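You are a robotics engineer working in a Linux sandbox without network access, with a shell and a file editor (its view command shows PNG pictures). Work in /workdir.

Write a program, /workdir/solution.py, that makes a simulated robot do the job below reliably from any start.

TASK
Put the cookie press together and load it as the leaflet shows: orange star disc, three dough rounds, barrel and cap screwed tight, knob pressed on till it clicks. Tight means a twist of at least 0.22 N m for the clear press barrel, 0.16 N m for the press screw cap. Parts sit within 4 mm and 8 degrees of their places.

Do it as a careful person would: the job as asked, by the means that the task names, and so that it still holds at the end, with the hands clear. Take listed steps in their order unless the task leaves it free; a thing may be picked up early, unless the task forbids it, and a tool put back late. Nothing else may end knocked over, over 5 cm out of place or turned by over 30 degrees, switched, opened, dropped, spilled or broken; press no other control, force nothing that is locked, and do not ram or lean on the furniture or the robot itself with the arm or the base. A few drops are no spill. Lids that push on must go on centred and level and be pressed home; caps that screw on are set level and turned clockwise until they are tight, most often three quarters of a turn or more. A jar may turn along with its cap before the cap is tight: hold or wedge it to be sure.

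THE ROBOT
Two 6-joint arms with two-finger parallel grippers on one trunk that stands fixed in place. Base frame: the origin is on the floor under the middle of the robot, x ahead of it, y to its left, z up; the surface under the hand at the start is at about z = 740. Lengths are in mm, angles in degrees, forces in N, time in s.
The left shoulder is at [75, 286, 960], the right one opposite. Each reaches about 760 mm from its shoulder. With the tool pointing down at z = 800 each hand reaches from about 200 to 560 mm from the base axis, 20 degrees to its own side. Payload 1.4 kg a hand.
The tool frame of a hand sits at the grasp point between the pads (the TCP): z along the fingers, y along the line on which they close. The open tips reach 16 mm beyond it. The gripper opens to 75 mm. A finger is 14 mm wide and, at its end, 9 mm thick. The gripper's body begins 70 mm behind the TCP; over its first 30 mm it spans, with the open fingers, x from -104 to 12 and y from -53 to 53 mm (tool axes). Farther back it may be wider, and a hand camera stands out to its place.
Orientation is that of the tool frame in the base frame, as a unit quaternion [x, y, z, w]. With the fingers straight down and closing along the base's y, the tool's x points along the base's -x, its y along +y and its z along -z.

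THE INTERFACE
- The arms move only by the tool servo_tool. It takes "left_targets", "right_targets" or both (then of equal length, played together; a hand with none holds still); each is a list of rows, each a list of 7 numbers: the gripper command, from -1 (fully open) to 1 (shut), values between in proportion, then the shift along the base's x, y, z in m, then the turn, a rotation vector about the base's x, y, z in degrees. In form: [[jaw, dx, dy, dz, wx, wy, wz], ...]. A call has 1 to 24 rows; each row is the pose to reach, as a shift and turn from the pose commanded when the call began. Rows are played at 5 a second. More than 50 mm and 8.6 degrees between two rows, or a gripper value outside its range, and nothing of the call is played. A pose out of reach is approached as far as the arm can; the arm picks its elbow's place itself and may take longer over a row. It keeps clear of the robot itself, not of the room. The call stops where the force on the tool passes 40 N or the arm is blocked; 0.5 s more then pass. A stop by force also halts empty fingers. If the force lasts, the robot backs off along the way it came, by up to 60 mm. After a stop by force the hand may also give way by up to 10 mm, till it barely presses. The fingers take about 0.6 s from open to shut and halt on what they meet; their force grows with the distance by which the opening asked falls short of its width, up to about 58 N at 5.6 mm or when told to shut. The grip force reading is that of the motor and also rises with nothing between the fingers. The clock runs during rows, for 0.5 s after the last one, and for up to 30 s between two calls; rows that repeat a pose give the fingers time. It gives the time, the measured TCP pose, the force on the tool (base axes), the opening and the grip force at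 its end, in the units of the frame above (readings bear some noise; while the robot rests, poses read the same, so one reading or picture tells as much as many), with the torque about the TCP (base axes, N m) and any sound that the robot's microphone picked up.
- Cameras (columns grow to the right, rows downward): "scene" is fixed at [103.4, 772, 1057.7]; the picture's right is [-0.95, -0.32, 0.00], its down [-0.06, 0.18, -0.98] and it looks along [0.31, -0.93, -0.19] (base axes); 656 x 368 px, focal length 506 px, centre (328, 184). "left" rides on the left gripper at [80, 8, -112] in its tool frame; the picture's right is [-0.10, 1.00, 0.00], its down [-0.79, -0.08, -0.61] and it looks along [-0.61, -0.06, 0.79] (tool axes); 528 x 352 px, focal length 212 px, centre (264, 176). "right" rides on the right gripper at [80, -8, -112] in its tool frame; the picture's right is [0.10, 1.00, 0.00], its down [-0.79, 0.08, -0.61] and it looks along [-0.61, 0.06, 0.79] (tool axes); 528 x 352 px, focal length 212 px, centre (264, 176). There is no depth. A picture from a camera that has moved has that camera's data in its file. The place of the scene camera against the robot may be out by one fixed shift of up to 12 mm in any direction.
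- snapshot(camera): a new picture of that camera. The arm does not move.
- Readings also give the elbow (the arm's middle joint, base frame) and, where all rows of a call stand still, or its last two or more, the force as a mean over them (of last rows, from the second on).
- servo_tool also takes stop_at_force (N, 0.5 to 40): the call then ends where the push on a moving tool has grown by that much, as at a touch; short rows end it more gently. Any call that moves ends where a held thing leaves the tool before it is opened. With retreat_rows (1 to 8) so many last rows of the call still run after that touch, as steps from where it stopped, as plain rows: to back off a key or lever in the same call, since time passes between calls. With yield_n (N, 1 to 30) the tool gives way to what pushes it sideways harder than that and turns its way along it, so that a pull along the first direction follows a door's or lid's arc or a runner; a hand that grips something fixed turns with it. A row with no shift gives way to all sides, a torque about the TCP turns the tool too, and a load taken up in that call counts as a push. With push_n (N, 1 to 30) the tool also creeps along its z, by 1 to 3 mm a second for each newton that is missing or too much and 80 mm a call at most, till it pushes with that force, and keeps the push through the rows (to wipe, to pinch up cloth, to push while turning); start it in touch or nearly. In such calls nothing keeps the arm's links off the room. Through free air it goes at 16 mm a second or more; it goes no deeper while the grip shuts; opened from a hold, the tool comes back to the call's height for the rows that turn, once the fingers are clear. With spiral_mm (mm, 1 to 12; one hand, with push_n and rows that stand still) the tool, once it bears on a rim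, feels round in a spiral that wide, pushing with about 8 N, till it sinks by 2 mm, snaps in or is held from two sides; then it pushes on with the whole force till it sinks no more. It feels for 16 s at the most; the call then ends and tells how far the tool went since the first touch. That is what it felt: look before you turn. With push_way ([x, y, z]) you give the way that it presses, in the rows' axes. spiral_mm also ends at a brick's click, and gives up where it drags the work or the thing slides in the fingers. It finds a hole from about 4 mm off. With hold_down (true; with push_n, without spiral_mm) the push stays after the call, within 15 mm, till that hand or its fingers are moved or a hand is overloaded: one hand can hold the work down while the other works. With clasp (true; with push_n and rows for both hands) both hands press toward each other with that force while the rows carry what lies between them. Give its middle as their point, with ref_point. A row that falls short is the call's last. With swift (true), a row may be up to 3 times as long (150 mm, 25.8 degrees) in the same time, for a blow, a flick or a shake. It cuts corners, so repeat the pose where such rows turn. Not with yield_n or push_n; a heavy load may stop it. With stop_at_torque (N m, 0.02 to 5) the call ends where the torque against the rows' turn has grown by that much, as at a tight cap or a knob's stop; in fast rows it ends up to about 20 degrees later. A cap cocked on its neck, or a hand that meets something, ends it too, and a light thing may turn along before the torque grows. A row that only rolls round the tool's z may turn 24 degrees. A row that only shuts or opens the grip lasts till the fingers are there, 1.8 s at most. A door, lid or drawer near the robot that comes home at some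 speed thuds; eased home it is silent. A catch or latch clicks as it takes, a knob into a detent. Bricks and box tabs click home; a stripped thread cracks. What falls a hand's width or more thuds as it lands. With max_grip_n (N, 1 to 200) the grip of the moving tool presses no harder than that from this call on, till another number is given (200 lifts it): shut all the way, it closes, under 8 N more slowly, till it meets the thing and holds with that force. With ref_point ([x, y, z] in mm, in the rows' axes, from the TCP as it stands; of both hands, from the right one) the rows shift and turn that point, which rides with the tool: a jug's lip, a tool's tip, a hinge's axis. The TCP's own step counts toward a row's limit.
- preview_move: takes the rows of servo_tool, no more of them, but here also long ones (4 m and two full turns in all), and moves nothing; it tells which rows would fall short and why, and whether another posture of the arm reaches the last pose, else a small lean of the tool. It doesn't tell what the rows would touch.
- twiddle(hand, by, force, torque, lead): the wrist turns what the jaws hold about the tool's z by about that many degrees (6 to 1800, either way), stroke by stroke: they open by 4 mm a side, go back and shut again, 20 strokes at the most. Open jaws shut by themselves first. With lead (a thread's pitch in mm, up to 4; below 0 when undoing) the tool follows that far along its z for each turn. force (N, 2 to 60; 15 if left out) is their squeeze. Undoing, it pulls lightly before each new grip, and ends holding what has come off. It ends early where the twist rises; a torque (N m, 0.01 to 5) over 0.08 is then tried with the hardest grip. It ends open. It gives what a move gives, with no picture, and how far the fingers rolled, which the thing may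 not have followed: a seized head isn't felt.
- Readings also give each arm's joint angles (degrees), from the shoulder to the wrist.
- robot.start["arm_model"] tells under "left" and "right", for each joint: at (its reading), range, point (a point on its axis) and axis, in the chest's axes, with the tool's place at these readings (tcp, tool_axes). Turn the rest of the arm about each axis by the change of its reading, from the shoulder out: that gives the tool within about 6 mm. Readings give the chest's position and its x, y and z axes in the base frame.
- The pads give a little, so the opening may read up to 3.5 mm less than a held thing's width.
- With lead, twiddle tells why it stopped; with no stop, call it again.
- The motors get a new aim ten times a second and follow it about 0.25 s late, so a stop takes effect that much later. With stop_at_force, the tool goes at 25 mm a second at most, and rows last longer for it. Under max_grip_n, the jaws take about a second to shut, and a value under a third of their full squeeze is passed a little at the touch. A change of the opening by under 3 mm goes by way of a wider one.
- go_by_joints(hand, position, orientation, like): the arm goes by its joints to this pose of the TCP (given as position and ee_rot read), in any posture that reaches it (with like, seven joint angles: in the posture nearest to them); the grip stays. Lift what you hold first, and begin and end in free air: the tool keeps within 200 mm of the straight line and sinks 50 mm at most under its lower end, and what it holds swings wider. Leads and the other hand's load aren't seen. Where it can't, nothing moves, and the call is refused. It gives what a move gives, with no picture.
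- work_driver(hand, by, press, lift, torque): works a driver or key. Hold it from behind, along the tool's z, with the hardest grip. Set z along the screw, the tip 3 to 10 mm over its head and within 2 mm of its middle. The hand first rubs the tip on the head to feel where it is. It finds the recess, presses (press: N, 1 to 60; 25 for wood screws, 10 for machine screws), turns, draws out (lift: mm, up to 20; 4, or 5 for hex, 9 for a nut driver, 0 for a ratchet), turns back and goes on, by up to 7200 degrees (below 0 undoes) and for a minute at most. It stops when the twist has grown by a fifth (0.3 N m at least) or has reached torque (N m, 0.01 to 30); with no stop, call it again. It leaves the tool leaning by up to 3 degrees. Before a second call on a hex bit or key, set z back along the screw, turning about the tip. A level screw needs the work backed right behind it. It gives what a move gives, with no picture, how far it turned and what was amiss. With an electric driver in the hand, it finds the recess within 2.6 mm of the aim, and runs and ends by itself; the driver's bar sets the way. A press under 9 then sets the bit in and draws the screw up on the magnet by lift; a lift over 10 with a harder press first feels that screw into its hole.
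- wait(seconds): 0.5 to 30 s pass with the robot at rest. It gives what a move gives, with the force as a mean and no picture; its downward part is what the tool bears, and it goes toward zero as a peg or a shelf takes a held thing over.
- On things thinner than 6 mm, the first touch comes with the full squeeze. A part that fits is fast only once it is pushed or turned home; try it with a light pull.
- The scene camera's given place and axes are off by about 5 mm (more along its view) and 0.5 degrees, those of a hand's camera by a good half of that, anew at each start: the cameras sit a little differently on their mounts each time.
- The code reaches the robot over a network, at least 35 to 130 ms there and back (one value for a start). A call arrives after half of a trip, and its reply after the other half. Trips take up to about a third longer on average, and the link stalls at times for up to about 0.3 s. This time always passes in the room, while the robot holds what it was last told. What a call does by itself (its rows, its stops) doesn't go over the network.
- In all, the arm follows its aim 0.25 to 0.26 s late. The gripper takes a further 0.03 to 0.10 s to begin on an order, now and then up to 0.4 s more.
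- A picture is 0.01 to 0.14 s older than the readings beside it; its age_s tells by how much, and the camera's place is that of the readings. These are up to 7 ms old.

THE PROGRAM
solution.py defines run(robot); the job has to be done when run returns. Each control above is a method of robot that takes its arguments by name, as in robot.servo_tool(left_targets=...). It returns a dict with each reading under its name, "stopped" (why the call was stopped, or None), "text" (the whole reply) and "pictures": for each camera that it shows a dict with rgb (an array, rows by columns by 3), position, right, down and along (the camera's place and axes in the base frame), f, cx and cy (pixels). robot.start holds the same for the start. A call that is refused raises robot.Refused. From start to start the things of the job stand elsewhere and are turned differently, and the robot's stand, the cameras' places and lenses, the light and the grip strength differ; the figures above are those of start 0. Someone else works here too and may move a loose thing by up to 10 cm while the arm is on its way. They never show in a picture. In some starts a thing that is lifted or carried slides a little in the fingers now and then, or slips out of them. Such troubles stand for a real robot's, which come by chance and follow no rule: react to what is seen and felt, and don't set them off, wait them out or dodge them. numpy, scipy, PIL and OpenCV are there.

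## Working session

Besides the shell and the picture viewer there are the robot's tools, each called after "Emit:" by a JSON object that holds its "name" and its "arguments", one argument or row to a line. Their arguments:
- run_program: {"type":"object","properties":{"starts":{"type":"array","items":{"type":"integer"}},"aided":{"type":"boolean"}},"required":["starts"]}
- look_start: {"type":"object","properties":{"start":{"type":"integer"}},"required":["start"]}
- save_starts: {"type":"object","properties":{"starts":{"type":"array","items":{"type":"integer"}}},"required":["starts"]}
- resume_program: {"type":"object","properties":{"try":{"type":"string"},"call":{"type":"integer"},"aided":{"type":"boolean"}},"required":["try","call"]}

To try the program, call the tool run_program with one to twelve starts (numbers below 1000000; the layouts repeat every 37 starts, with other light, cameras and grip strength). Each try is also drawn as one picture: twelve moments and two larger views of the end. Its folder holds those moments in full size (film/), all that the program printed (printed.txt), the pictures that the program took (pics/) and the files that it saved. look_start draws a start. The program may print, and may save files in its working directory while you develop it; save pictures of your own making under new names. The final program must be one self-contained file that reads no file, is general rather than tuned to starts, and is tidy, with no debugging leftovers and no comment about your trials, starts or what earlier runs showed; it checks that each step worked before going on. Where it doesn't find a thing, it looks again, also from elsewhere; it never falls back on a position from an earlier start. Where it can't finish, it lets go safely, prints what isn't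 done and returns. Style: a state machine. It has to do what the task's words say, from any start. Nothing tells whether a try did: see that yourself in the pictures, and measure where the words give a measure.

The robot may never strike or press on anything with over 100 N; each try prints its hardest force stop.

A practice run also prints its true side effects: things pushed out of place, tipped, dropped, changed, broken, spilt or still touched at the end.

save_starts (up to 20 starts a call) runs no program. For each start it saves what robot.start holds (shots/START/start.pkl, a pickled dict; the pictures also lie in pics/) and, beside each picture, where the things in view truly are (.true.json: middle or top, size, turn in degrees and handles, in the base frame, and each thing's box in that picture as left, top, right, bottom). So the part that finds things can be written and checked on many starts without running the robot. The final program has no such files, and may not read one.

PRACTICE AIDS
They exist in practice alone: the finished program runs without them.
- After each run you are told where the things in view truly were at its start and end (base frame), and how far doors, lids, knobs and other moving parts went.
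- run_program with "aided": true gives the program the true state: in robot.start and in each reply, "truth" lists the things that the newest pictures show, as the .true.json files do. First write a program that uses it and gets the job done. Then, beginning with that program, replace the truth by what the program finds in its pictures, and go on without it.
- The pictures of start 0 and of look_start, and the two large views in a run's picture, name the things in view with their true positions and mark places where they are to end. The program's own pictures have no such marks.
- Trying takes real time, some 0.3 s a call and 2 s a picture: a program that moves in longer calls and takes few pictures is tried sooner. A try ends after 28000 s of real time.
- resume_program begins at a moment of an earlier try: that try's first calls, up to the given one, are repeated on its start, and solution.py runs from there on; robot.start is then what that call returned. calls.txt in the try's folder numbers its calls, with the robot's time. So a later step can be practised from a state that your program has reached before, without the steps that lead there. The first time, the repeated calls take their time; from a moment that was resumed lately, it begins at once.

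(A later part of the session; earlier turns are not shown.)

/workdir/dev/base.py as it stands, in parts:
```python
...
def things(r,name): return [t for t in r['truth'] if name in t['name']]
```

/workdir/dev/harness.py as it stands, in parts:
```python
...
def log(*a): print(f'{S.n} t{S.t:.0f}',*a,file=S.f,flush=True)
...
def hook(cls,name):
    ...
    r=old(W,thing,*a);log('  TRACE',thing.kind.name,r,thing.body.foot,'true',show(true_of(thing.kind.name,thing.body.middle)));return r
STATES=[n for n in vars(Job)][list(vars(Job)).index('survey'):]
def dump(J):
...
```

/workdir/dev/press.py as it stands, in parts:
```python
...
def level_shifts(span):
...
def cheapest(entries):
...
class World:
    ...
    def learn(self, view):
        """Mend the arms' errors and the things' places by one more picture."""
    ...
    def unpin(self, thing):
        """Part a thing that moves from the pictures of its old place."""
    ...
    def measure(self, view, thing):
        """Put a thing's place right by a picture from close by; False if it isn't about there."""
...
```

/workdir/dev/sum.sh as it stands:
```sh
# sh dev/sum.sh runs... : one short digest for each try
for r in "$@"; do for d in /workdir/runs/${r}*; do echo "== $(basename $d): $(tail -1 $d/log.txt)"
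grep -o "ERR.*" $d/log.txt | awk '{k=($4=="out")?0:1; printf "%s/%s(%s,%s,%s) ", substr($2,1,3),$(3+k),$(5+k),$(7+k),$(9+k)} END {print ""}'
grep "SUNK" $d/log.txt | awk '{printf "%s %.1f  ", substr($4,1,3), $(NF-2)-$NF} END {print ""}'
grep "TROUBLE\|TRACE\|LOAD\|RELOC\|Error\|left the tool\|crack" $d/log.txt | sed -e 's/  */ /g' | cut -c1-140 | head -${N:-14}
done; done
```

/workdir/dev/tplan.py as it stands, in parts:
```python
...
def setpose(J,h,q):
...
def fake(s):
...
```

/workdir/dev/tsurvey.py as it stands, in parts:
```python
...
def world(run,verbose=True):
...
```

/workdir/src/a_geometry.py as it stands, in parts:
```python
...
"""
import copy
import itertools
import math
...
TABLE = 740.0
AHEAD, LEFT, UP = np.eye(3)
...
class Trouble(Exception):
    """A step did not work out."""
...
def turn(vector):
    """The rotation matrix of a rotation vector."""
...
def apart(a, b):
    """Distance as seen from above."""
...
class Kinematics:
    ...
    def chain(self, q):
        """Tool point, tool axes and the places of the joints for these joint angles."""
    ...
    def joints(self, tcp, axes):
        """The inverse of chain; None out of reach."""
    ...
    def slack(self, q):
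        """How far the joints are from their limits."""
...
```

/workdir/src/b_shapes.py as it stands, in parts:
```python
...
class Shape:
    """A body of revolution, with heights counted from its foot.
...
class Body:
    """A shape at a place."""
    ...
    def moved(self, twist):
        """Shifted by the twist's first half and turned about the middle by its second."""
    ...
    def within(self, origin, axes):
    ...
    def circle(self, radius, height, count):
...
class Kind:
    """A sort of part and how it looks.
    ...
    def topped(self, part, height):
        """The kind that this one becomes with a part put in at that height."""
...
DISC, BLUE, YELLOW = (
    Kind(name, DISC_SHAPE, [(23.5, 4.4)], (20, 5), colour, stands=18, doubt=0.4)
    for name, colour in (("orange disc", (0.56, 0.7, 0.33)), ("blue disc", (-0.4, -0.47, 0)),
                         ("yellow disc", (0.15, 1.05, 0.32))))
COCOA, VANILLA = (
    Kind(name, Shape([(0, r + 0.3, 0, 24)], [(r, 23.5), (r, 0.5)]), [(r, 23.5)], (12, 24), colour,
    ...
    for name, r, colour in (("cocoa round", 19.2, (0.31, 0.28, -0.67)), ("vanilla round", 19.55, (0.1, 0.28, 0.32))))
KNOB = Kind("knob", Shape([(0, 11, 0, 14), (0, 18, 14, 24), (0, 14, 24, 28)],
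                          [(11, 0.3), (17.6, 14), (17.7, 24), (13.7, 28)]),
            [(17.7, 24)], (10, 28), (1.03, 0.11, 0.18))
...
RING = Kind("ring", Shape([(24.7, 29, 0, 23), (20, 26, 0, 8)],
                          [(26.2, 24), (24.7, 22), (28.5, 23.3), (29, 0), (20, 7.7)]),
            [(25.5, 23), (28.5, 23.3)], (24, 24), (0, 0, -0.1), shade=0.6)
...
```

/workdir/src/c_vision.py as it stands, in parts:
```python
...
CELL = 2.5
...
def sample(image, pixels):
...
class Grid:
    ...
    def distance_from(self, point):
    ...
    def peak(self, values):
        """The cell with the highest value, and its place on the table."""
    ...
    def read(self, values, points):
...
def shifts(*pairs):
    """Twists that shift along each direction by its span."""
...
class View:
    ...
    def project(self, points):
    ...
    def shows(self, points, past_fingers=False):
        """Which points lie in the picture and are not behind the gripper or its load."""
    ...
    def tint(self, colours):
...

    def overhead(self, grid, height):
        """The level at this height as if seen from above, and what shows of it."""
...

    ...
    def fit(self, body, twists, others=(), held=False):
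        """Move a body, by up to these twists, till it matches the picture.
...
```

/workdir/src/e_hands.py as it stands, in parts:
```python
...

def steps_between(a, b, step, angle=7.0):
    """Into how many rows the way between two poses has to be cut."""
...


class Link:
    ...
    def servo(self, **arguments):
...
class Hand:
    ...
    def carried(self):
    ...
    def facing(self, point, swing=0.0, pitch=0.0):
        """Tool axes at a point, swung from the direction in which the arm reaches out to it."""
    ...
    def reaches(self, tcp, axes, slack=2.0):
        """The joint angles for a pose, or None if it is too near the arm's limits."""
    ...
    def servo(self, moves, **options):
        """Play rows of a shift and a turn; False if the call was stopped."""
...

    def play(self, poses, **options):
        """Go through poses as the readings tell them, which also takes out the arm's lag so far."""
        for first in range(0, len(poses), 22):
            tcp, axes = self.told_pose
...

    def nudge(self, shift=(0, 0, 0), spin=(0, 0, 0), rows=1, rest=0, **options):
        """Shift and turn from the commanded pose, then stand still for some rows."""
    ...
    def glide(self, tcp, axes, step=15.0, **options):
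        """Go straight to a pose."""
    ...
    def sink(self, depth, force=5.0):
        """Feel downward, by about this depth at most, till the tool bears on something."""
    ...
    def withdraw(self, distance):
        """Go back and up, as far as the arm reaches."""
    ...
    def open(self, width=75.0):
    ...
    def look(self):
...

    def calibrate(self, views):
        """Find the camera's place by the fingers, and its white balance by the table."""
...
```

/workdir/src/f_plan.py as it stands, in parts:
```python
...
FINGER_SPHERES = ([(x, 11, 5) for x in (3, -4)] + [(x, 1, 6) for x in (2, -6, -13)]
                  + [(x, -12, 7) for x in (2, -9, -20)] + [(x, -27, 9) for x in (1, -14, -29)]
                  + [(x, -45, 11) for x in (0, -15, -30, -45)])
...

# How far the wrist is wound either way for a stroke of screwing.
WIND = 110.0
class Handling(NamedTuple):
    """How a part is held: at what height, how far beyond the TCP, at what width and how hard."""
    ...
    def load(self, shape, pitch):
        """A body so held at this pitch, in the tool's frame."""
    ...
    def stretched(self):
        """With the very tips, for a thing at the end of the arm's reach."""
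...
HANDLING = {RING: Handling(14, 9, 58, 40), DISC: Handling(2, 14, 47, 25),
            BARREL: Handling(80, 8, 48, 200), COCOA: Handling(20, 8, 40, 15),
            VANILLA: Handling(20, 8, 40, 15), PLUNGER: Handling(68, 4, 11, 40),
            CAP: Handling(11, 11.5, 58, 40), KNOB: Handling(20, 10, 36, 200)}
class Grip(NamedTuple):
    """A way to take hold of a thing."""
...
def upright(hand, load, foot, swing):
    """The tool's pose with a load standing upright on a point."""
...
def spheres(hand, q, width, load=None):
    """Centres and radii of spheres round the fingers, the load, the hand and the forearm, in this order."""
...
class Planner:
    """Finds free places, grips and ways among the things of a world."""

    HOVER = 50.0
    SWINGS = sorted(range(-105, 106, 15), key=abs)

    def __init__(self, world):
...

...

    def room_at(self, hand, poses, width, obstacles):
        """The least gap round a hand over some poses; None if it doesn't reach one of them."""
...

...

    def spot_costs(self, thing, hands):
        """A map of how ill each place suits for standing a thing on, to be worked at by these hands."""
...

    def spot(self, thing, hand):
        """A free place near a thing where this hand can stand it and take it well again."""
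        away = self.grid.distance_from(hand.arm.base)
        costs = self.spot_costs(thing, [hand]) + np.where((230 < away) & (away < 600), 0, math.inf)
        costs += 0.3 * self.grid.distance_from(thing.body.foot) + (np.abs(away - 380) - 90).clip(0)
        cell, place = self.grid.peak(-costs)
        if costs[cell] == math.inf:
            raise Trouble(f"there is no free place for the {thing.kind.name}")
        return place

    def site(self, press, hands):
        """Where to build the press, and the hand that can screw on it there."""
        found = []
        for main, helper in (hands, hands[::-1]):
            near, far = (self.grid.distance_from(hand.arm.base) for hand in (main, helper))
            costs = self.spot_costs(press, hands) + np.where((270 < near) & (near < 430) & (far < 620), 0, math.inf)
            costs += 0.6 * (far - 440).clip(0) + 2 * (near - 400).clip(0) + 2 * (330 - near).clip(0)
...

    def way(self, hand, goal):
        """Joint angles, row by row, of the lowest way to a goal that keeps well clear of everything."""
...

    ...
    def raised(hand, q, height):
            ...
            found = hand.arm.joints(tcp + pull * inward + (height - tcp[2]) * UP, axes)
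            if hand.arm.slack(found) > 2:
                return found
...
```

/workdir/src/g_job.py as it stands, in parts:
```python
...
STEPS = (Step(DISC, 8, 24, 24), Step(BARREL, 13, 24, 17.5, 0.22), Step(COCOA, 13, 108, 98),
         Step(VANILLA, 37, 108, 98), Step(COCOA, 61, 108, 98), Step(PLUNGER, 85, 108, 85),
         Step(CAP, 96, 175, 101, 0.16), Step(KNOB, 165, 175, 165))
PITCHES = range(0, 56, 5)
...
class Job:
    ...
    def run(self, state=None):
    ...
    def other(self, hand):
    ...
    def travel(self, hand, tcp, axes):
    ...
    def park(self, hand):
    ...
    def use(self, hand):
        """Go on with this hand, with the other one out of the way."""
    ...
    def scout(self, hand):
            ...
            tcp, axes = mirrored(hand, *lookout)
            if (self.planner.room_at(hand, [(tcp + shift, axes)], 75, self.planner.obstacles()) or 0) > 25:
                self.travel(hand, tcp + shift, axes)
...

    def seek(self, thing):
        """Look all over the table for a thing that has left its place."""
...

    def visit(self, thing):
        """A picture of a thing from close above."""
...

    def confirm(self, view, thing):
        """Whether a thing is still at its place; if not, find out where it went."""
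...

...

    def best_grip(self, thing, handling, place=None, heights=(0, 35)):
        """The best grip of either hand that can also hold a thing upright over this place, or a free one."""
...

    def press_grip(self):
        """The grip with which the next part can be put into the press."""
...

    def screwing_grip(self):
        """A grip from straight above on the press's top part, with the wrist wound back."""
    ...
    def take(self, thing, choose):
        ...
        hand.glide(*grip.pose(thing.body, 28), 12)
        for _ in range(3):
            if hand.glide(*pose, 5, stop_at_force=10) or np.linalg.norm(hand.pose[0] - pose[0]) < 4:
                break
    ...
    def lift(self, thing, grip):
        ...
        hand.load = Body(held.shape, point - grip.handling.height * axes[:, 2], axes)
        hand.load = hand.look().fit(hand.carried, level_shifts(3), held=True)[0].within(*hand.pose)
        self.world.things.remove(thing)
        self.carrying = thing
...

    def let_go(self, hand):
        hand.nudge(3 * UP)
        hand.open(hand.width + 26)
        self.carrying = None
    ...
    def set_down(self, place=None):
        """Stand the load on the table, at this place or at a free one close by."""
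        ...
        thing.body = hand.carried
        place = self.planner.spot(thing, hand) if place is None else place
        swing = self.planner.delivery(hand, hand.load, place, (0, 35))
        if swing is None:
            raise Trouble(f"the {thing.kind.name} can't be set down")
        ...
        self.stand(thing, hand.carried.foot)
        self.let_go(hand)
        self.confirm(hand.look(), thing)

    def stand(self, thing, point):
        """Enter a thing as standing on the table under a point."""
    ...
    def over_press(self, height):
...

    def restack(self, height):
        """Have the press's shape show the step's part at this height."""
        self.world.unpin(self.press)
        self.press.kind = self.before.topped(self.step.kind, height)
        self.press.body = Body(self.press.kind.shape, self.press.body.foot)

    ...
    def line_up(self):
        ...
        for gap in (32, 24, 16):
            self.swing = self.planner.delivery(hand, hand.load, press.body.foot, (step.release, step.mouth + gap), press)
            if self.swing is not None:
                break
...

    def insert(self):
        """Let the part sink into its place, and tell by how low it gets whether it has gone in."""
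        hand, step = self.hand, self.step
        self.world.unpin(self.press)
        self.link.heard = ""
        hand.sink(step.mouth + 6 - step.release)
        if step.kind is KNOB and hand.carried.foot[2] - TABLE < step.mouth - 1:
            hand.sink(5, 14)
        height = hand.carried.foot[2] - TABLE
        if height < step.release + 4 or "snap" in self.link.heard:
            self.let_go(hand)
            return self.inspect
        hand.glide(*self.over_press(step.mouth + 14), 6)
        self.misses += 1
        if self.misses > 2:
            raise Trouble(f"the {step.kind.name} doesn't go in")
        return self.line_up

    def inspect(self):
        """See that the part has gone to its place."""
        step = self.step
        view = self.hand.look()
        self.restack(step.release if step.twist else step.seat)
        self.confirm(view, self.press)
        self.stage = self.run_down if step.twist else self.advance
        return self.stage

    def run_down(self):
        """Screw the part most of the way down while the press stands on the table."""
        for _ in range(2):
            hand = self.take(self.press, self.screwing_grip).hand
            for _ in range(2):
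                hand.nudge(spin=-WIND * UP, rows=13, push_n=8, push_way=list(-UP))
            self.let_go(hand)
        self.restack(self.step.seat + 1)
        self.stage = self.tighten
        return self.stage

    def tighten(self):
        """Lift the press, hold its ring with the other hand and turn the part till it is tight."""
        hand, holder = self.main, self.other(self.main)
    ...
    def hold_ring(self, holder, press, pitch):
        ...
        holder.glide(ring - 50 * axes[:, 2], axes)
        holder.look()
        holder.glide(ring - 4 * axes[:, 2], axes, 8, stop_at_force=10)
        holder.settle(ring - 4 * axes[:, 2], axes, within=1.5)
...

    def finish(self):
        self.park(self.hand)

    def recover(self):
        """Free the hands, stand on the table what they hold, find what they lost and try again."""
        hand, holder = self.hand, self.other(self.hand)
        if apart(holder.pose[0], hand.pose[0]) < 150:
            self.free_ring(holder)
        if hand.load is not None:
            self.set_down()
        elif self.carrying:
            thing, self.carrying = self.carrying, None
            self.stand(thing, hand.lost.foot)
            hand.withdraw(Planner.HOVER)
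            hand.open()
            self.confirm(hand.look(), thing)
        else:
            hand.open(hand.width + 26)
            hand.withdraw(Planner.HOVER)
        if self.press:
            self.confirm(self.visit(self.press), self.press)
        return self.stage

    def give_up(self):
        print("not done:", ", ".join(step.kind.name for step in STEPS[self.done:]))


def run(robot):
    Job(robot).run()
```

```bash
cd /workdir; cp -r src tmp/src_ctx4; python3 - <<'E'
import re
def sub(f,a,b,n=1):
    s=open('src/'+f).read();assert s.count(a)>=1,(f,a);open('src/'+f,'w').write(s.replace(a,b) if n==0 else s.replace(a,b,n))
def between(f,a,b,new):
    s=open('src/'+f).read();i=s.index(a);j=s.index(b,i);open('src/'+f,'w').write(s[:i]+new+s[j:])
sub('a_geometry.py','import copy\n','import contextlib\nimport copy\n')
between('b_shapes.py','COCOA, VANILLA = (','KNOB = Kind','''ROUND_SHAPE = Shape([(0, 19.5, 0, 24)], [(19.4, 22.3), (19.4, 2)])
COCOA, VANILLA = (
    Kind(name, ROUND_SHAPE, [(19.3, 23)], (12, 24), colour, stands=2, doubt=4)
    for name, colour in (("cocoa round", (0.31, 0.28, -0.67)), ("vanilla round", (0.1, 0.28, 0.32))))
''')
# ---- vision
sub('c_vision.py','''    def overhead(self, grid, height):''','''    def filling(self, body, mouth):
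        """The kind whose colour shows on a body's top, down in a tube with its mouth on this point."""
        points = np.vstack([body.circle(radius, body.shape.height, 24) for radius in (8, 13, 17)])
        crossing = points + (self.eye - points) * (mouth[2] - points[0, 2]) / (self.eye[2] - points[0, 2])
        points = points[(np.linalg.norm(crossing - mouth, axis=1) < 19) & self.shows(points)]
        if not len(points):
            return None
        unshaded = self.tint(np.median(sample(self.rgb, self.project(points)[None])[0], axis=0)) + [0, 0, 0.4]
        return min((DISC, COCOA, VANILLA, RING), key=lambda kind: (unshaded - kind.colour) ** 2 @ [16, 16, 1])

    def overhead(self, grid, height):''')
# ---- hands
sub('e_hands.py','''def steps_between(''','''# With the elbow's angle under this, the arm is nearly straight and the hand swings at each quick move.
STRAIGHT = 42.0


def steps_between(''')
sub('e_hands.py','''    def play(self, poses, **options):
        """Go through poses as the readings tell them, which also takes out the arm's lag so far."""
''','''    def eased(self, poses):
        """These poses, with short steps and a rest added where the arm is nearly straight."""
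        way, last, rest = [], self.q, 0
        for pose in poses:
            q = self.arm.joints(*pose)
            q = last if q is None else q
            count = int(abs(min(q[2], STRAIGHT) - min(last[2], STRAIGHT)) / 0.4)
            way += [self.arm.chain(between)[:2] for between in np.linspace(last, q, count + 2)[1:-1]] + [pose]
            last, rest = q, 8 if count else max(0, rest - 1)
        return way + way[-1:] * rest

    def play(self, poses, **options):
        """Go through poses as the readings tell them, which also takes out the arm's lag so far."""
        poses = self.eased(poses)
''')
# ---- planner
between('f_plan.py','    def room_at(','    def spot_costs(','''    def strain(self, hand, poses, width, obstacles, wanted):
        """The cost of these poses for want of room or for a straight arm; infinite if one can't be taken."""
        room, elbow = wanted, STRAIGHT + 4
        for pose in poses:
            q = hand.reaches(*pose)
            if q is None:
                return math.inf
            centres, radii = spheres(hand, q, width)
            body = (centres[:, 2] - radii - TABLE)[2 * len(FINGER_SPHERES):].min()
            room, elbow = min(room, body + 8, self.room(centres, radii, obstacles)), min(elbow, q[2])
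        return (wanted - room) ** 2 / 3 + (STRAIGHT + 4 - elbow) ** 2 / 6 if room > 1 else math.inf

    def grip(self, hand, thing, handling, surcharges):
        """The cost and the best of a hand's grips on a thing, given what each pitch costs later on."""
        obstacles, best = self.obstacles(thing), (math.inf, None)
        for (pitch, surcharge), swing in itertools.product(surcharges.items(), self.SWINGS):
            cost = pitch + surcharge + abs(swing) / 12
            if cost < best[0]:
                grip = Grip(hand, hand.facing(thing.body.foot, swing, pitch), handling)
                poses = [grip.pose(thing.body, back) for back in (0, self.HOVER, self.HOVER / 2)]
                best = cheapest([best, (cost + self.strain(hand, poses, handling.opening, obstacles, 16), grip)])
        return best

    def delivery(self, hand, load, foot, heights, onto=None):
        """The cost and the best swing for holding a load upright at these heights over a point."""
        obstacles, best = self.obstacles(onto), (math.inf, None)
        for swing in self.SWINGS:
            if abs(swing) / 12 < best[0]:
                poses = [upright(hand, load, foot + height * UP, swing) for height in heights]
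                best = cheapest([best, (abs(swing) / 12 + self.strain(hand, poses, 70, obstacles, 20), swing)])
        return best

''')
between('f_plan.py','    def spot(self','    def way(self','''    def spot(self, thing, hand, heir):
        """A free place near a thing where one hand can stand it and another, or the same, take it well."""
        away = self.grid.distance_from(hand.arm.base)
        costs = self.spot_costs(thing, [heir]) + np.where((230 < away) & (away < 610), 0, math.inf)
        costs += 0.3 * self.grid.distance_from(thing.body.foot)
        costs += (np.abs(self.grid.distance_from(heir.arm.base) - 380) - 90).clip(0)
        cell, place = self.grid.peak(-costs)
        return place if costs[cell] < math.inf else None

    def site(self, press, hands):
        """Where to build the press, and the hand that can screw on it there."""
        found = []
        for main, helper in (hands, hands[::-1]):
            near, far = (self.grid.distance_from(hand.arm.base) for hand in (main, helper))
            costs = self.spot_costs(press, hands) + np.where((270 < near) & (near < 435), 0, math.inf)
            costs += 0.6 * (far - 440).clip(0) + 200 * (far > self.RELAY)
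            costs += 2 * (near - 400).clip(0) + 2 * (330 - near).clip(0)
            costs += 110 * (self.grid.distance_from(press.body.foot) > CELL)
            cell, place = self.grid.peak(-costs)
            found.append((costs[cell], place, main))
        cost, place, main = cheapest(found)
        if cost == math.inf:
            raise Trouble("there is no free place for the press")
        return place, main

    def meeting(self, hand, holder):
        """Where one hand can turn the lifted press while the other holds its ring, and the holder's pitch."""
        obstacles, best = self.obstacles(), (math.inf, None)
        for x, y, z in itertools.product(range(280, 441, 40), range(40, 241, 40), (830, 860, 885)):
            place = np.array([x, y * hand.side, z], float)
            poses = [upright(hand, hand.load, place, swing) for swing in (0, WIND, -WIND)]
            cost = apart(place, hand.pose[0]) / 50 + (z - 830) / 10 + self.strain(hand, poses, 60, obstacles, 20)
            for pitch in (85, 80) if cost < best[0] else ():
                axes = holder.facing(place, 0, pitch)
                poses = [(place + 12 * UP - back * axes[:, 2], axes) for back in (90, 45, 4)]
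                strain = self.strain(holder, poses, 75, obstacles, 30)
                best = cheapest([best, (cost + 85 - pitch + strain, (place, pitch))])
        if best[1] is None:
            raise Trouble("the hands find no place to meet")
        return best[1]

''')
sub('f_plan.py','    HOVER = 50.0\n','    HOVER = 50.0\n    RELAY = 620.0\n')
sub('f_plan.py','"""Finds free places, grips and ways among the things of a world."""','''"""Finds free places, grips and ways among the things of a world.

    A hand looks at a thing from HOVER before it takes it. If the press is farther from its arm
    than RELAY, it leaves its parts for the other hand.
    """''')
sub('f_plan.py','if hand.arm.slack(found) > 2:','if hand.arm.slack(found) > 2 and found[2] > STRAIGHT:')
# ---- job
g='g_job.py'
sub(g,'if (self.planner.room_at(hand, [(tcp + shift, axes)], 75, self.planner.obstacles()) or 0) > 25:','if self.planner.strain(hand, [(tcp + shift, axes)], 75, self.planner.obstacles(), 25) == 0:')
between(g,'    def visit(','    def confirm(','''    def steepest(self, thing, handling):
        """The best grip on a thing by either hand, if nothing is to be carried."""
        return cheapest([self.planner.grip(hand, thing, handling, dict.fromkeys(PITCHES, 4 * (hand is not self.hand)))
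                         for hand in self.hands])[1]

    def visit(self, thing):
        """A picture of a thing from close above."""
        grip = self.steepest(thing, Handling(thing.body.shape.height + 20, 0, 75, 0))
        if grip:
            self.use(grip.hand).open()
            self.travel(grip.hand, *grip.pose(thing.body, 25))
        return self.hand.look()

''')
between(g,'    def best_grip(','    def press_grip(','''    def spot(self, thing, hand):
        far = apart(hand.arm.base, self.press.body.foot) > Planner.RELAY
        return self.planner.spot(thing, hand, self.main if far else hand)

    def best_grip(self, thing, handling, place=None, heights=(0, 35)):
        """The best grip of either hand that can also hold a thing upright over this place, or a free one."""
        found = [(math.inf, None)]
        for hand in self.hands:
            goal = self.spot(thing, hand) if place is None else place
            if goal is not None:
                surcharges = {pitch: 4 * (hand is not self.hand) + self.planner.delivery(
                    hand, handling.load(thing.kind.shape, pitch), goal, heights, self.press)[0] for pitch in PITCHES}
                found.append(self.planner.grip(hand, thing, handling, surcharges))
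        return cheapest(found)[1]

''')
sub(g,'''        for _ in range(3):
            if hand.glide(*pose, 5, stop_at_force=10) or''','''        for force in (12, 17, 22):
            if hand.glide(*pose, 5, stop_at_force=force) or''')
sub(g,'''        hand.load = hand.look().fit(hand.carried, level_shifts(3), held=True)[0].within(*hand.pose)
''','''        across = grip.axes[:, 1]
        twists = shifts((across, 2), (np.cross(across, UP), 7))
        hand.load = hand.look().fit(hand.carried, twists, held=True)[0].within(*hand.pose)
''')
sub(g,'''    def let_go(self, hand):
        hand.nudge(3 * UP)
''','''    def let_go(self, hand, push=5):
        """Ease off this push, open and go back."""
        hand.nudge(push * UP)
''')
sub(g,'''        place = self.planner.spot(thing, hand) if place is None else place
        swing = self.planner.delivery(hand, hand.load, place, (0, 35))
''','''        place = self.spot(thing, hand) if place is None else place
        swing = None if place is None else self.planner.delivery(hand, hand.load, place, (0, 35))[1]
''')
sub(g,'''    def restack(self, height):
        """Have the press's shape show the step's part at this height."""
        self.world.unpin(self.press)
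        self.press.kind = self.before.topped(self.step.kind, height)
''','''    def restack(self, height=None):
        """Have the press's shape show the step's part at this height, or not at all."""
        self.world.unpin(self.press)
        self.press.kind = self.before if height is None else self.before.topped(self.step.kind, height)
''')
sub(g,'''            self.swing = self.planner.delivery(hand, hand.load, press.body.foot, (step.release, step.mouth + gap), press)
''','''            heights = step.release, step.mouth + gap
            _, self.swing = self.planner.delivery(hand, hand.load, press.body.foot, heights, press)
''')
between(g,'    def insert(self):','    def run_down(','''    def insert(self):
        """Let the part sink into its place, and tell by how low it gets whether it has gone in."""
        hand, step = self.hand, self.step
        self.world.unpin(self.press)
        self.link.heard = ""
        hand.sink(step.mouth + 6 - step.release)
        height = hand.carried.foot[2] - TABLE
        if self.press_home(hand) if step.kind is KNOB else height < step.release + 4:
            self.stage = self.inspect
            self.let_go(hand, 9 if step.kind is KNOB else 5)
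            return self.stage
        if abs(height - step.mouth) < 6:
            hand.deepen(height - step.mouth)
        hand.glide(*self.over_press(step.mouth + 14), 6)
        self.misses += 1
        if self.misses > 2:
            raise Trouble(f"the {step.kind.name} doesn't go in")
        return self.line_up

    def press_home(self, hand):
        """Press the knob harder, once it is over the stem; True if it has clicked."""
        for force in (14, 24):
            if "snap" not in self.link.heard and hand.carried.foot[2] - TABLE < self.step.mouth - 1:
                hand.sink(5, force)
        return "snap" in self.link.heard

    def inspect(self):
        """See that the part is at its place, and look for it on the table if it isn't."""
        step, press = self.step, self.press
        height = step.release if step.twist else step.seat
        self.restack(height)
        view = self.visit(press)
        self.world.learn(view)
        self.world.measure(view, press)
        body = Body(step.kind.shape, press.body.foot + height * UP)
        if step.kind in (DISC, COCOA, VANILLA):
            there = view.filling(body, press.body.foot + step.mouth * UP) is step.kind
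        else:
            twists = np.vstack([level_shifts(2), shifts((UP, 3))])
            there = view.fit(body, twists, [Body(self.before.shape, press.body.foot)])[1] > 0.3
        if there:
            self.stage = self.run_down if step.twist else self.tamp if step.kind is DISC else self.advance
            return self.stage
        self.restack()
        if self.confirm(view, press):
            self.part.body = Body(step.kind.shape, press.body.foot)
            self.seek(self.part)
            self.stand(self.part, self.part.body.foot)
            self.stage = self.fetch
        self.restack(height if self.stage == self.inspect else None)
        raise Trouble(f"the {step.kind.name} isn't at its place")

    def tamp(self):
        """Feel with the fingertips that the disc lies flat, and rub it home if it doesn't."""
        hand, top = self.use(self.main), self.step.seat + DISC.shape.height
        axes = hand.facing(self.press.body.foot)
        hand.open(4)
        self.travel(hand, self.press.body.foot + (top + TIP + 40) * UP, axes)
        hand.glide(self.press.body.foot + (top + TIP + 14) * UP, axes, 8)
        hand.sink(14)
        flat = hand.pose[0][2] - TIP - TABLE < top + 4
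        if not flat:
            rub = [(5 * turn(angle * UP)[:, 0], np.zeros(3)) for angle in range(0, 720, 36)]
            hand.servo(rub, push_n=3, push_way=list(-UP))
        hand.withdraw(Planner.HOVER)
        if not flat:
            raise Trouble("the disc didn't lie flat")
        self.stage = self.advance
        return self.stage

''')
sub(g,'''            self.let_go(hand)
        self.restack(self.step.seat + 1)''','''            self.let_go(hand, 9)
        self.restack(self.step.seat + 1)''')
sub(g,"        holder.look()\n","")
sub(g,"holder.glide(ring - 4 * axes[:, 2], axes, 8, stop_at_force=10)","holder.glide(ring - 4 * axes[:, 2], axes, 8, stop_at_force=12)")
between(g,'    def finish(self):','def run(robot)','''    def finish(self):
        """See that the press still stands, and take the hands away."""
        self.confirm(self.visit(self.press), self.press)
        self.park(self.hand)

    def recover(self):
        """Free the hands, stand on the table what they hold, find what they lost and try again."""
        hand, holder = self.hand, self.other(self.hand)
        if apart(holder.pose[0], hand.pose[0]) < 150:
            self.free_ring(holder)
        if hand.load is not None:
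            self.set_down()
        else:
            hand.open(hand.width + 26)
            hand.withdraw(Planner.HOVER)
        if self.carrying:
            thing, self.carrying = self.carrying, None
            if thing is not self.press and apart(hand.lost.foot, self.press.body.foot) < 15:
                self.stage = self.inspect
                return self.stage
            self.stand(thing, hand.lost.foot)
            self.confirm(self.visit(thing), thing)
        if self.press:
            self.confirm(self.visit(self.press), self.press)
        return self.stage

    def give_up(self):
        """Let go of everything safely, and tell what isn't done."""
        with contextlib.suppress(Trouble):
            self.recover()
        with contextlib.suppress(Trouble):
            if self.hand.load is not None:
                self.hand.sink(self.hand.carried.foot[2] - TABLE)
                self.let_go(self.hand)
            self.park(self.hand)
        print("not done:", ", ".join(step.kind.name for step in STEPS[self.done:]) or "the last look at the press")


''')
sub('e_hands.py','''    def calibrate(''','''    def deepen(self, drop):
        """Take the load to be this much lower than thought, along the ray on which the camera sees it."""
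        ray = self.load.middle - self.eye
        self.load = self.load.moved(np.append(-drop * ray / (ray @ self.load.axes[:, 2]), np.zeros(3)))

    def calibrate(''')
sub('f_plan.py','''# How far the wrist is wound''','''# How far the fingertips reach beyond the TCP.
TIP = 16.0

# How far the wrist is wound''')
# ---- harness
s=open('dev/harness.py').read()
s=s.replace("STATES=[","""@hook(View,'filling')
def _(old,v,*a):
    r=old(v,*a);log('  filling',r and r.name);return r
STATES=[""")
open('dev/harness.py','w').write(s)
E
sh dev/build.sh; cat > dev/tplan2.py <<'E'
from tplan import *
for s in map(int,sys.argv[1:]):
    t0=time.time();J=fake(s);P=J.planner;o=[]
    try: place,J.main=P.site(J.press,J.hands)
    except Trouble as e: print(s,e);continue
    mv=apart(place,J.press.body.foot);o.append(f"{J.main.name[0]}{apart(place,J.main.arm.base):.0f}/{apart(place,J.other(J.main).arm.base):.0f}")
    def tell(t,g,pre=''):
        if g is None: o.append(pre+t.kind.name.upper()+'!!');return
        J.hand=g.hand;p=np.degrees(np.arccos(-g.axes[2,2]));c=P.strain(g.hand,[g.pose(t.body,b) for b in(0,25,50)],g.handling.opening,P.obstacles(t),16);e=min(g.hand.reaches(*g.pose(t.body,b))[2] for b in(0,50))
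        if p>35 or c>12 or e<42 or pre: o.append(f"{pre}{t.kind.name[:3]}:{g.hand.name[0]}{p:.0f}"+(f"(c{c:.0f})" if c>12 else '')+(f"e{e:.0f}" if e<42 else ''))
    if mv>5: tell(J.press,J.best_grip(J.press,HANDLING[RING],place))
    J.press.body=Body(RING.shape,place)
    for k,st in enumerate(STEPS):
        J.done=k;J.part=t=min([t for t in J.world.things if t.kind is st.kind],key=lambda t:apart(t.body.foot,place));J.before=J.press.kind
        for _ in range(3):
            g=J.press_grip()
            if g: break
            H=HANDLING[t.kind];g=J.best_grip(t,H) or J.best_grip(t,H.stretched());tell(t,g,'>')
            if not g: break
            t.body=Body(t.body.shape,J.spot(t,g.hand))
        tell(t,g)
        if g:
            L=g.handling.load(t.kind.shape,np.degrees(np.arccos(-g.axes[2,2])));c,sw=P.delivery(g.hand,L,place,(st.release,st.mouth+32),J.press)
            if c>15: o.append(f'{t.kind.name[:3]}-d{c:.0f}')
        J.world.things.remove(t);J.restack(st.seat)
        if st.twist:
            h=J.main;g=J.screwing_grip();h.load=g.handling.load(J.press.kind.shape,0)
            c=P.strain(h,[upright(h,h.load,place+z*UP,sw) for sw,z in((110,0),(110,50),(0,0),(-110,0),(-110,50))],75,P.obstacles(J.press),16)
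            if c>10: o.append(f'screw{c:.0f}')
            J.world.things.remove(J.press);setpose(J,h,h.reaches(*g.pose(J.press.body)))
            try: m,p=P.meeting(h,J.other(h))
            except Trouble: o.append('MEET!!')
            J.world.things.append(J.press);h.load=None
    print(s,*o,flush=True)
E
cd dev; time (python3 tplan2.py $(seq 0 18) > ../tmp/a.txt 2>&1 & python3 tplan2.py $(seq 19 36) > ../tmp/b.txt 2>&1; wait); cat ../tmp/a.txt ../tmp/b.txt
```

```text
0 l398/359
1 r373/459
2 r425/514 ora:l15(c15) bar:l45e41 coc:r15e41 plu:l55 >cap:r50(c48)e29
3 l355/603 ora:l10(c14) van:r45 coc:r40 cap:l40 kno:l50
4 l364/360
5 r399/462 cap:r20e41
6 l400/436
7 l388/351
8 l418/449 ora:l0(c12)
9 l393/543 rin:r40 ora:l0(c13)
10 l362/566 ora:l5(c13) bar:r40
11 r332/547 ora:r10(c14)
12 l339/429 bar:l0e41
13 r398/530 ora:l15(c15) cap:r45 kno:l40
14 l400/521 ora:r15(c15) bar:l45
15 r389/440 kno:r0(c26)
16 r289/464 ora:l0(c12) kno:r15e41
17 r308/430
18 l353/618 ora:l0(c13) bar:l20e41 van:l40 plu:r45 cap:r45
19 l362/498 cap:r40
20 r346/550 ora:r20(c16) plu:l45
21 r376/459
22 l320/575 ora:l10(c14) kno:r40
23 r318/437 ora:r0(c19)
24 r375/441 ora:l0(c13)
25 r382/501 ora:r10(c14) van:r15e41
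26 l418/453
27 l331/473 ora:l5(c13) plu:r25e41
28 l400/512
29 r331/597 ora:r0(c19) kno:r45e41
30 l349/415
31 r399/329 ora:l0(c13)
32 r360/452 ora:l0(c12)
33 r418/493
34 r345/524 ora:r5(c14)
35 l351/496
36 l339/509
real	1m17.828s
user	2m22.452s
sys	0m0.504s
```

```bash
cd /workdir/dev; python3 - <<'E'
from tplan import *
J=pickle.load(open('/workdir/runs/022_start2/job_30.pkl','rb'));P=J.planner
place,J.main=P.site(J.press,J.hands);print(place,J.main.name,[apart(place,h.arm.base) for h in J.hands])
for t in J.world.things:
    if t.kind.name=='cap':
        J.press.body=Body(RING.shape,place);print(t.body.foot,[J.spot(t,h) for h in J.hands])
E
cd ..; printf "import sys; sys.path.insert(0,'/workdir/dev')\nfrom harness import go\ndef run(robot): go(robot)\n" > dev/stub.py; cp dev/stub.py solution.py
```

```text
[460.  337.5 740. ] left [401.7539669997049, 752.5996611745185]
[ 754.33034189 -141.76758162  740.03929123] [array([507.5,  20. , 740. ]), array([507.5,  20. , 740. ])]
```

Emit:
{"name": "run_program", "arguments": {
  "starts": [2,3,7],
  "aided": true
}}

```text
start 2: the program ran to its end; ended at 304 s after 173 calls; force stops 0; side effects: none; picture: runs/027_start2/film.png
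truly, at the start (base frame, mm): press foot ring middle [522.0, 28.0, 752.0], turned -71.0 degrees; orange star disc middle [558.0, 171.0, 760.0], turned -90.0 degrees; cocoa dough round middle [410.0, -169.0, 752.0], turned -38.0 degrees; vanilla dough round middle [499.0, -175.0, 752.0], turned -98.0 degrees; cocoa dough round middle [435.0, 88.0, 752.0], turned 126.0 degrees; press plunger middle [744.0, 221.0, 785.0], turned 84.0 degrees; clear press barrel middle [676.0, 58.0, 787.0], turned 87.0 degrees; press screw cap middle [745.0, -153.0, 748.0], turned 110.0 degrees; red press knob middle [490.0, 244.0, 754.0], turned -20.0 degrees; yellow flower disc middle [478.0, 170.0, 760.0], turned -90.0 degrees; wooden disc rest middle [558.0, 171.0, 749.0], turned -90.0 degrees; brown carton middle [488.0, 414.0, 754.0], turned -86.0 degrees; small white board middle [563.0, -86.0, 743.0], turned -90.0 degrees; blue clover disc middle [638.0, 171.0, 760.0], turned -90.0 degrees; yellow carton middle [598.0, 414.0, 754.0], turned -95.0 degrees; clear square lid middle [533.0, -372.0, 760.0], turned -90.0 degrees
truly, at the end (base frame, mm): press foot ring middle [459.0, 331.0, 752.0], turned -52.0 degrees; orange star disc middle [461.0, 333.0, 754.0], turned -81.0 degrees; cocoa dough round middle [410.0, -169.0, 752.0], turned -38.0 degrees; vanilla dough round middle [499.0, -175.0, 752.0], turned -98.0 degrees; cocoa dough round middle [435.0, 88.0, 752.0], turned 126.0 degrees; press plunger middle [744.0, 221.0, 785.0], turned 84.0 degrees; clear press barrel middle [676.0, 58.0, 787.0], turned 87.0 degrees; press screw cap middle [745.0, -153.0, 748.0], turned 110.0 degrees; red press knob middle [490.0, 244.0, 754.0], turned -20.0 degrees; brown carton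 middle [488.0, 414.0, 754.0], turned -86.0 degrees; clear square lid middle [533.0, -372.0, 760.0], turned -90.0 degrees; yellow flower disc middle [478.0, 170.0, 760.0], turned -90.0 degrees; pink cookie mailer right front ear middle [471.0, 597.0, 741.0], turned to -0.0 degrees (shut 90.0, open 0.0); pink cookie mailer right inner wall middle [550.0, 523.0, 741.0], turned to -0.0 degrees (shut 90.0, open 0.0); pink cookie mailer right wall top middle [550.0, 554.0, 741.0], turned to -0.0 degrees (shut 90.0, open 0.0); yellow carton middle [598.0, 414.0, 754.0], turned -95.0 degrees
truly, parts that move: pink cookie mailer right inner wall turns from 90 (shut) to 0 (open) degrees: -0 at the start, -0 to -0 on the way, -0 at the end; pink cookie mailer right front ear turns from 90 (shut) to 0 (open) degrees: -0 at the start, -0 to -0 on the way, -0 at the end; pink cookie mailer right wall top turns from 90 (shut) to 0 (open) degrees: -0 at the start, -0 to -0 on the way, -0 at the end
tamp: the disc didn't lie flat
tamp: the disc didn't lie flat
tamp: the disc didn't lie flat
tamp: the disc didn't lie flat
tamp: the disc didn't lie flat
tamp: the disc didn't lie flat
tamp: the disc didn't lie flat
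tamp: the disc didn't lie flat
not done: orange disc, barrel, cocoa round, vanilla round, cocoa round, plunger, cap, knob
done 0 t 303.6 cpu 31

start 3: the program ran to its end; ended at 920 s after 550 calls; force stops 0; side effects: none; picture: runs/027_start3/film.png
truly, at the start (base frame, mm): press foot ring middle [365.0, -30.0, 752.0], turned -159.0 degrees; orange star disc middle [504.0, 82.0, 760.0], turned -101.0 degrees; cocoa dough round middle [377.0, -202.0, 758.0], turned -125.0 degrees; vanilla dough round middle [690.0, -89.0, 752.0], turned -173.0 degrees; cocoa dough round middle [473.0, -230.0, 758.0], turned 51.0 degrees; press plunger middle [446.0, -62.0, 785.0], turned 80.0 degrees; clear press barrel middle [624.0, -262.0, 787.0], turned 159.0 degrees; press screw cap middle [603.0, -53.0, 748.0], turned -98.0 degrees; red press knob middle [693.0, 60.0, 754.0], turned 53.0 degrees; yellow flower disc middle [425.0, 97.0, 760.0], turned -101.0 degrees; small white board middle [456.0, -191.0, 743.0], turned -109.0 degrees; wooden disc rest middle [504.0, 82.0, 749.0], turned -101.0 degrees; brown carton middle [388.0, 314.0, 754.0], turned -86.0 degrees; blue clover disc middle [583.0, 68.0, 760.0], turned -101.0 degrees; clear square lid middle [433.0, -472.0, 760.0], turned -90.0 degrees; yellow carton middle [498.0, 314.0, 754.0], turned -95.0 degrees
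truly, at the end (base frame, mm): press foot ring middle [341.0, 6.0, 752.0], turned 84.0 degrees; cocoa dough round middle [341.0, 6.0, 765.0], turned -105.0 degrees; vanilla dough round middle [341.0, 6.0, 789.0], turned -95.0 degrees; cocoa dough round middle [340.0, 6.0, 813.0], turned 68.0 degrees; press plunger middle [340.0, 6.0, 870.0], turned 87.0 degrees; clear press barrel middle [341.0, 6.0, 800.0], turned -109.0 degrees; press screw cap middle [341.0, 6.0, 845.0], turned 95.0 degrees; red press knob middle [340.0, 6.0, 919.0], turned 87.0 degrees; brown carton middle [388.0, 314.0, 754.0], turned -86.0 degrees; clear square lid middle [433.0, -472.0, 760.0], turned -90.0 degrees; pink cookie mailer right inner wall middle [450.0, 423.0, 741.0], turned to -0.0 degrees (shut 90.0, open 0.0); pink cookie mailer right outer wall middle [450.0, 486.0, 741.0], turned to -0.0 degrees (shut 90.0, open 0.0); yellow carton middle [498.0, 314.0, 754.0], turned -95.0 degrees; small white board middle [456.0, -191.0, 743.0], turned -109.0 degrees; pink cookie mailer right back ear middle [529.0, 496.0, 741.0], turned to 0.0 degrees (shut 90.0, open 0.0); yellow flower disc middle [425.0, 97.0, 760.0], turned -101.0 degrees
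truly, parts that move: pink cookie mailer right inner wall turns from 90 (shut) to 0 (open) degrees: -0 at the start, -0 to -0 on the way, -0 at the end; pink cookie mailer right wall top turns from 90 (shut) to 0 (open) degrees: -0 at the start, -0 to -0 on the way, -0 at the end; pink cookie mailer right front ear turns from 90 (shut) to 0 (open) degrees: -0 at the start, -0 to -0 on the way, -0 at the end; pink cookie mailer right outer wall turns from 90 (shut) to 0 (open) degrees: -0 at the start, -0 to -0 on the way, -0 at the end; pink cookie mailer front wall turns from 90 (shut) to 0 (open) degrees: 0 at the start, 0 to 0 on the way, 0 at the end; pink cookie mailer right back ear turns from 90 (shut) to 0 (open) degrees: 0 at the start, 0 to 0 on the way, 0 at the end
tighten: the barrel isn't tight yet
insert: the vanilla round doesn't go in
line_up: the press has left its place
done 8 t 920.1 cpu 71

start 7: the program ran to its end; ended at 798 s after 468 calls; force stops 0; side effects: none; picture: runs/027_start7/film.png
truly, at the start (base frame, mm): press foot ring middle [542.0, -117.0, 752.0], turned -72.0 degrees; orange star disc middle [328.0, 76.0, 760.0], turned -58.0 degrees; cocoa dough round middle [272.0, -275.0, 756.0], turned 100.0 degrees; vanilla dough round middle [298.0, -196.0, 758.0], turned 29.0 degrees; cocoa dough round middle [363.0, -78.0, 752.0], turned -25.0 degrees; press plunger middle [508.0, 5.0, 785.0], turned 10.0 degrees; clear press barrel middle [503.0, 82.0, 787.0], turned -177.0 degrees; press screw cap middle [488.0, -241.0, 748.0], turned -7.0 degrees; red press knob middle [241.0, -114.0, 754.0], turned 34.0 degrees; pink cookie mailer right inner wall middle [300.0, 423.0, 741.0], turned to -0.0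 degrees (shut 90.0, open 0.0); pink cookie mailer right wall top middle [300.0, 454.0, 741.0], turned to -0.0 degrees (shut 90.0, open 0.0); small white board middle [292.0, -220.0, 743.0], turned -78.0 degrees; pink cookie mailer right outer wall middle [300.0, 486.0, 741.0], turned to -0.0 degrees (shut 90.0, open 0.0); yellow carton middle [348.0, 314.0, 754.0], turned -95.0 degrees; brown carton middle [238.0, 314.0, 754.0], turned -86.0 degrees; pink cookie mailer right front ear middle [221.0, 497.0, 741.0], turned to -0.0 degrees (shut 90.0, open 0.0)
truly, at the end (base frame, mm): press foot ring middle [387.0, 177.0, 752.0], turned -68.0 degrees; cocoa dough round middle [387.0, 176.0, 813.0], turned 105.0 degrees; vanilla dough round middle [388.0, 177.0, 789.0], turned 124.0 degrees; cocoa dough round middle [387.0, 176.0, 765.0], turned 69.0 degrees; press plunger middle [388.0, 177.0, 870.0], turned 0.0 degrees; clear press barrel middle [387.0, 177.0, 800.0], turned -27.0 degrees; press screw cap middle [387.0, 177.0, 845.0], turned -143.0 degrees; red press knob middle [388.0, 177.0, 919.0], turned 35.0 degrees; clear square lid middle [283.0, -472.0, 760.0], turned -90.0 degrees; small white board middle [292.0, -220.0, 743.0], turned -78.0 degrees; pink cookie mailer front wall middle [220.0, 609.0, 741.0], turned to 0.0 degrees (shut 90.0, open 0.0); green carton middle [458.0, 314.0, 754.0], turned -87.0 degrees; red divider strip middle [416.0, -577.0, 760.0], turned -90.0 degrees; pink cookie mailer right lid wing middle [460.0, 506.0, 741.0], turned to 0.0 degrees (shut 90.0, open 0.0); red divider strip middle [449.0, -577.0, 760.0], turned -90.0 degrees; clear gift box middle [283.0, -672.0, 758.0], turned -90.0 degrees
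truly, parts that move: pink cookie mailer right inner wall turns from 90 (shut) to 0 (open) degrees: -0 at the start, -0 to -0 on the way, -0 at the end; pink cookie mailer right wall top turns from 90 (shut) to 0 (open) degrees: -0 at the start, -0 to -0 on the way, -0 at the end; pink cookie mailer right outer wall turns from 90 (shut) to 0 (open) degrees: -0 at the start, -0 to -0 on the way, -0 at the end; pink cookie mailer right front ear turns from 90 (shut) to 0 (open) degrees: -0 at the start, -0 to -0 on the way, -0 at the end; pink cookie mailer right back ear turns from 90 (shut) to 0 (open) degrees: 0 at the start, 0 to 0 on the way, 0 at the end; pink cookie mailer front wall turns from 90 (shut) to 0 (open) degrees: 0 at the start, 0 to 0 on the way, 0 at the end; pink cookie mailer right lid wing turns from 90 (shut) to 0 (open) degrees: 0 at the start, 0 to 0 on the way, 0 at the end
line_up: the ring has left its place
line_up: the press has left its place
done 8 t 797.9 cpu 64
```

```bash
cd /workdir; sh dev/sum.sh 027
```

```text
== 027_start2: 173 t304 END 0
ora/l(-1.6,0.1,0.6) 
rin -1.8  ora 1.3  
33 t71 TRACE ring True [582.1 18.4 740. ] true [578, 11, 752] y-70 T0 z740
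35 t73 TRACE ring True [610.1 13.1 740. ] true [602, 4, 752] y-70 T0 z740
45 t89 LOAD [ 8.3 -0.2 22.1] d [-4.3 -1.1 4.8] pitch 36.4 d1.5 w 57.0 true [462, 329, 795] y-51 T1 z782
83 t148 TROUBLE the disc didn't lie flat
95 t169 TROUBLE the disc didn't lie flat
107 t190 TROUBLE the disc didn't lie flat
119 t212 TROUBLE the disc didn't lie flat
131 t233 TROUBLE the disc didn't lie flat
143 t254 TROUBLE the disc didn't lie flat
155 t274 TROUBLE the disc didn't lie flat
167 t295 TROUBLE the disc didn't lie flat
== 027_start3: 550 t920 END 8
ora/l(-0.8,-0.8,0.2) bar/r(1.0,0.6,-1.4) coc/r(0.7,-0.2,-0.8) van/r(-4.1,-1.0,0.6) van/r(-3.8,-1.1,0.5) van/r(-3.8,-0.9,1.0) van/r(-0.9,-0.9,-0.3) coc/r(-0.9,-0.3,-0.3) plu/r(0.1,-1.0,0.3) cap/r(-0.1,-0.8,-0.3) kno/l(9.6,-0.8,-0.9) kno/l(-0.6,0.8,0.9) 
ora 3.6  bar -1.1  pre -2.3  pre -0.7  coc -1.2  coc -3.0  coc -1.6  van 10.1  van 10.0  van 8.7  van 2.0  van -0.4  coc -2.8  plu -0.4  cap -0.4  pre -0.6  kno 0.2  kno 0.7  
106 t196 TRACE press False [359.4 -31.1 740. ] true [355, -19, 752] y139 T0 z740
112 t206 TRACE press True [347.9 -22.2 740. ] true [355, -19, 752] y139 T0 z740
131 t242 TRACE press True [336.7 -7.5 740. ] true [344, -6, 752] y78 T0 z740
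141 t254 LOAD [ -0.8 0.3 103.9] d [-0.5 1.3 0.5] pitch 0.4 d0.5 w 46.8 true [408, -118, 871] y60 T0 z859
169 t318 TROUBLE the barrel isn't tight yet
210 t384 RELOCATE cocoa round
231 t413 RELOCATE cocoa round
315 t530 TROUBLE the vanilla round doesn't go in
464 t771 LOAD [ -0.5 0.1 117.9] d [-1. 1.6 -0.7] pitch 0.4 d0.6 w 55.0 true [408, -114, 872] y30 T0 z860
510 t859 LOAD [15. -1.3 29.1] d [ 2.8 0.2 -1.7] pitch 56.1 d6.2 w 34.2 true [337, 17, 964] y41 T0 z950
510 t859 TRACE press False [331.9 4.9 740. ] true [341, 6, 752] y84 T0 z740
510 t859 TROUBLE the press has left its place
512 t864 LOAD [15.7 0.1 28. ] d [ 0.9 1.3 -1.3] pitch 55.4 d-0.7 w 34.2 true [350, 220, 792] y119 T6 z777
== 027_start7: 468 t798 END 8
ora/l(-0.3,1.2,0.2) ora/l(-0.7,-1.3,1.6) bar/l(-0.8,-0.0,1.3) coc/l(-0.6,-0.1,0.6) van/l(-1.2,0.7,1.6) coc/r(-2.4,0.3,2.3) plu/l(-0.1,0.6,1.7) cap/r(-2.3,1.0,1.3) cap/l(0.3,-0.3,1.1) kno/l(0.3,-0.1,0.6) 
rin 0.9  ora 0.3  ora 0.9  bar 1.0  pre -1.7  coc 0.3  van -1.7  van 1.5  coc 3.9  coc 0.8  plu 1.4  cap 0.0  cap 0.2  pre 1.2  kno -0.2  
61 t117 TRACE ring False [378.9 214.9 740. ] true [367, 220, 752] y-34 T0 z740
61 t117 TROUBLE the ring has left its place
161 t270 LOAD [ 0. -0.4 103.4] d [-1.4 0.8 0.4] pitch -0.2 d-0.1 w 47.0 true [270, 207, 871] y-97 T0 z859
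183 t319 LOAD [ 4.7 -0.6 103.1] d [ 2. -0.2 -0.2] pitch 2.6 d2.8 w 47.0 true [369, 198, 789] y-42 T3 z775
204 t354 LOAD [-2.8 -0.5 25.9] d [-1.2 -0.6 -0.6] pitch 1.1 d1.3 w 38.4 true [379, 194, 891] y98 T0 z879
217 t370 RELOCATE vanilla round
251 t426 LOAD [-0.4 -0.5 24.7] d [-0.2 -0.7 -1.8] pitch -1.4 d-1.5 w 38.3 true [378, 193, 893] y169 T1 z880
265 t443 RELOCATE cocoa round
276 t462 LOAD [ 2.2 1.7 23.7] d [ 1.5 0.6 -2.8] pitch 3.9 d4.5 w 40.8 true [454, -149, 792] y116 T13 z776
346 t578 TRACE press False [390.5 186.9 740. ] true [377, 192, 752] y-41 T0 z740
346 t578 TROUBLE the press has left its place
416 t705 LOAD [ 1.2 -0.6 117.1] d [-1. 1. -1.4] pitch 0.5 d0.6 w 56.8 true [308, 243, 874] y-72 T1 z862
432 t744 LOAD [ 7.2 -0.6 115.8] d [ 1.5 -0. -1.1] pitch 3.4 d2.9 w 56.8 true [378, 181, 784] y-69 T3 z770
451 t774 LOAD [ 0.8 -0.6 29.9] d [ 0.3 -1.1 -0.8] pitch 0.7 d0.4 w 34.1 true [386, 175, 964] y35 T1 z950
```

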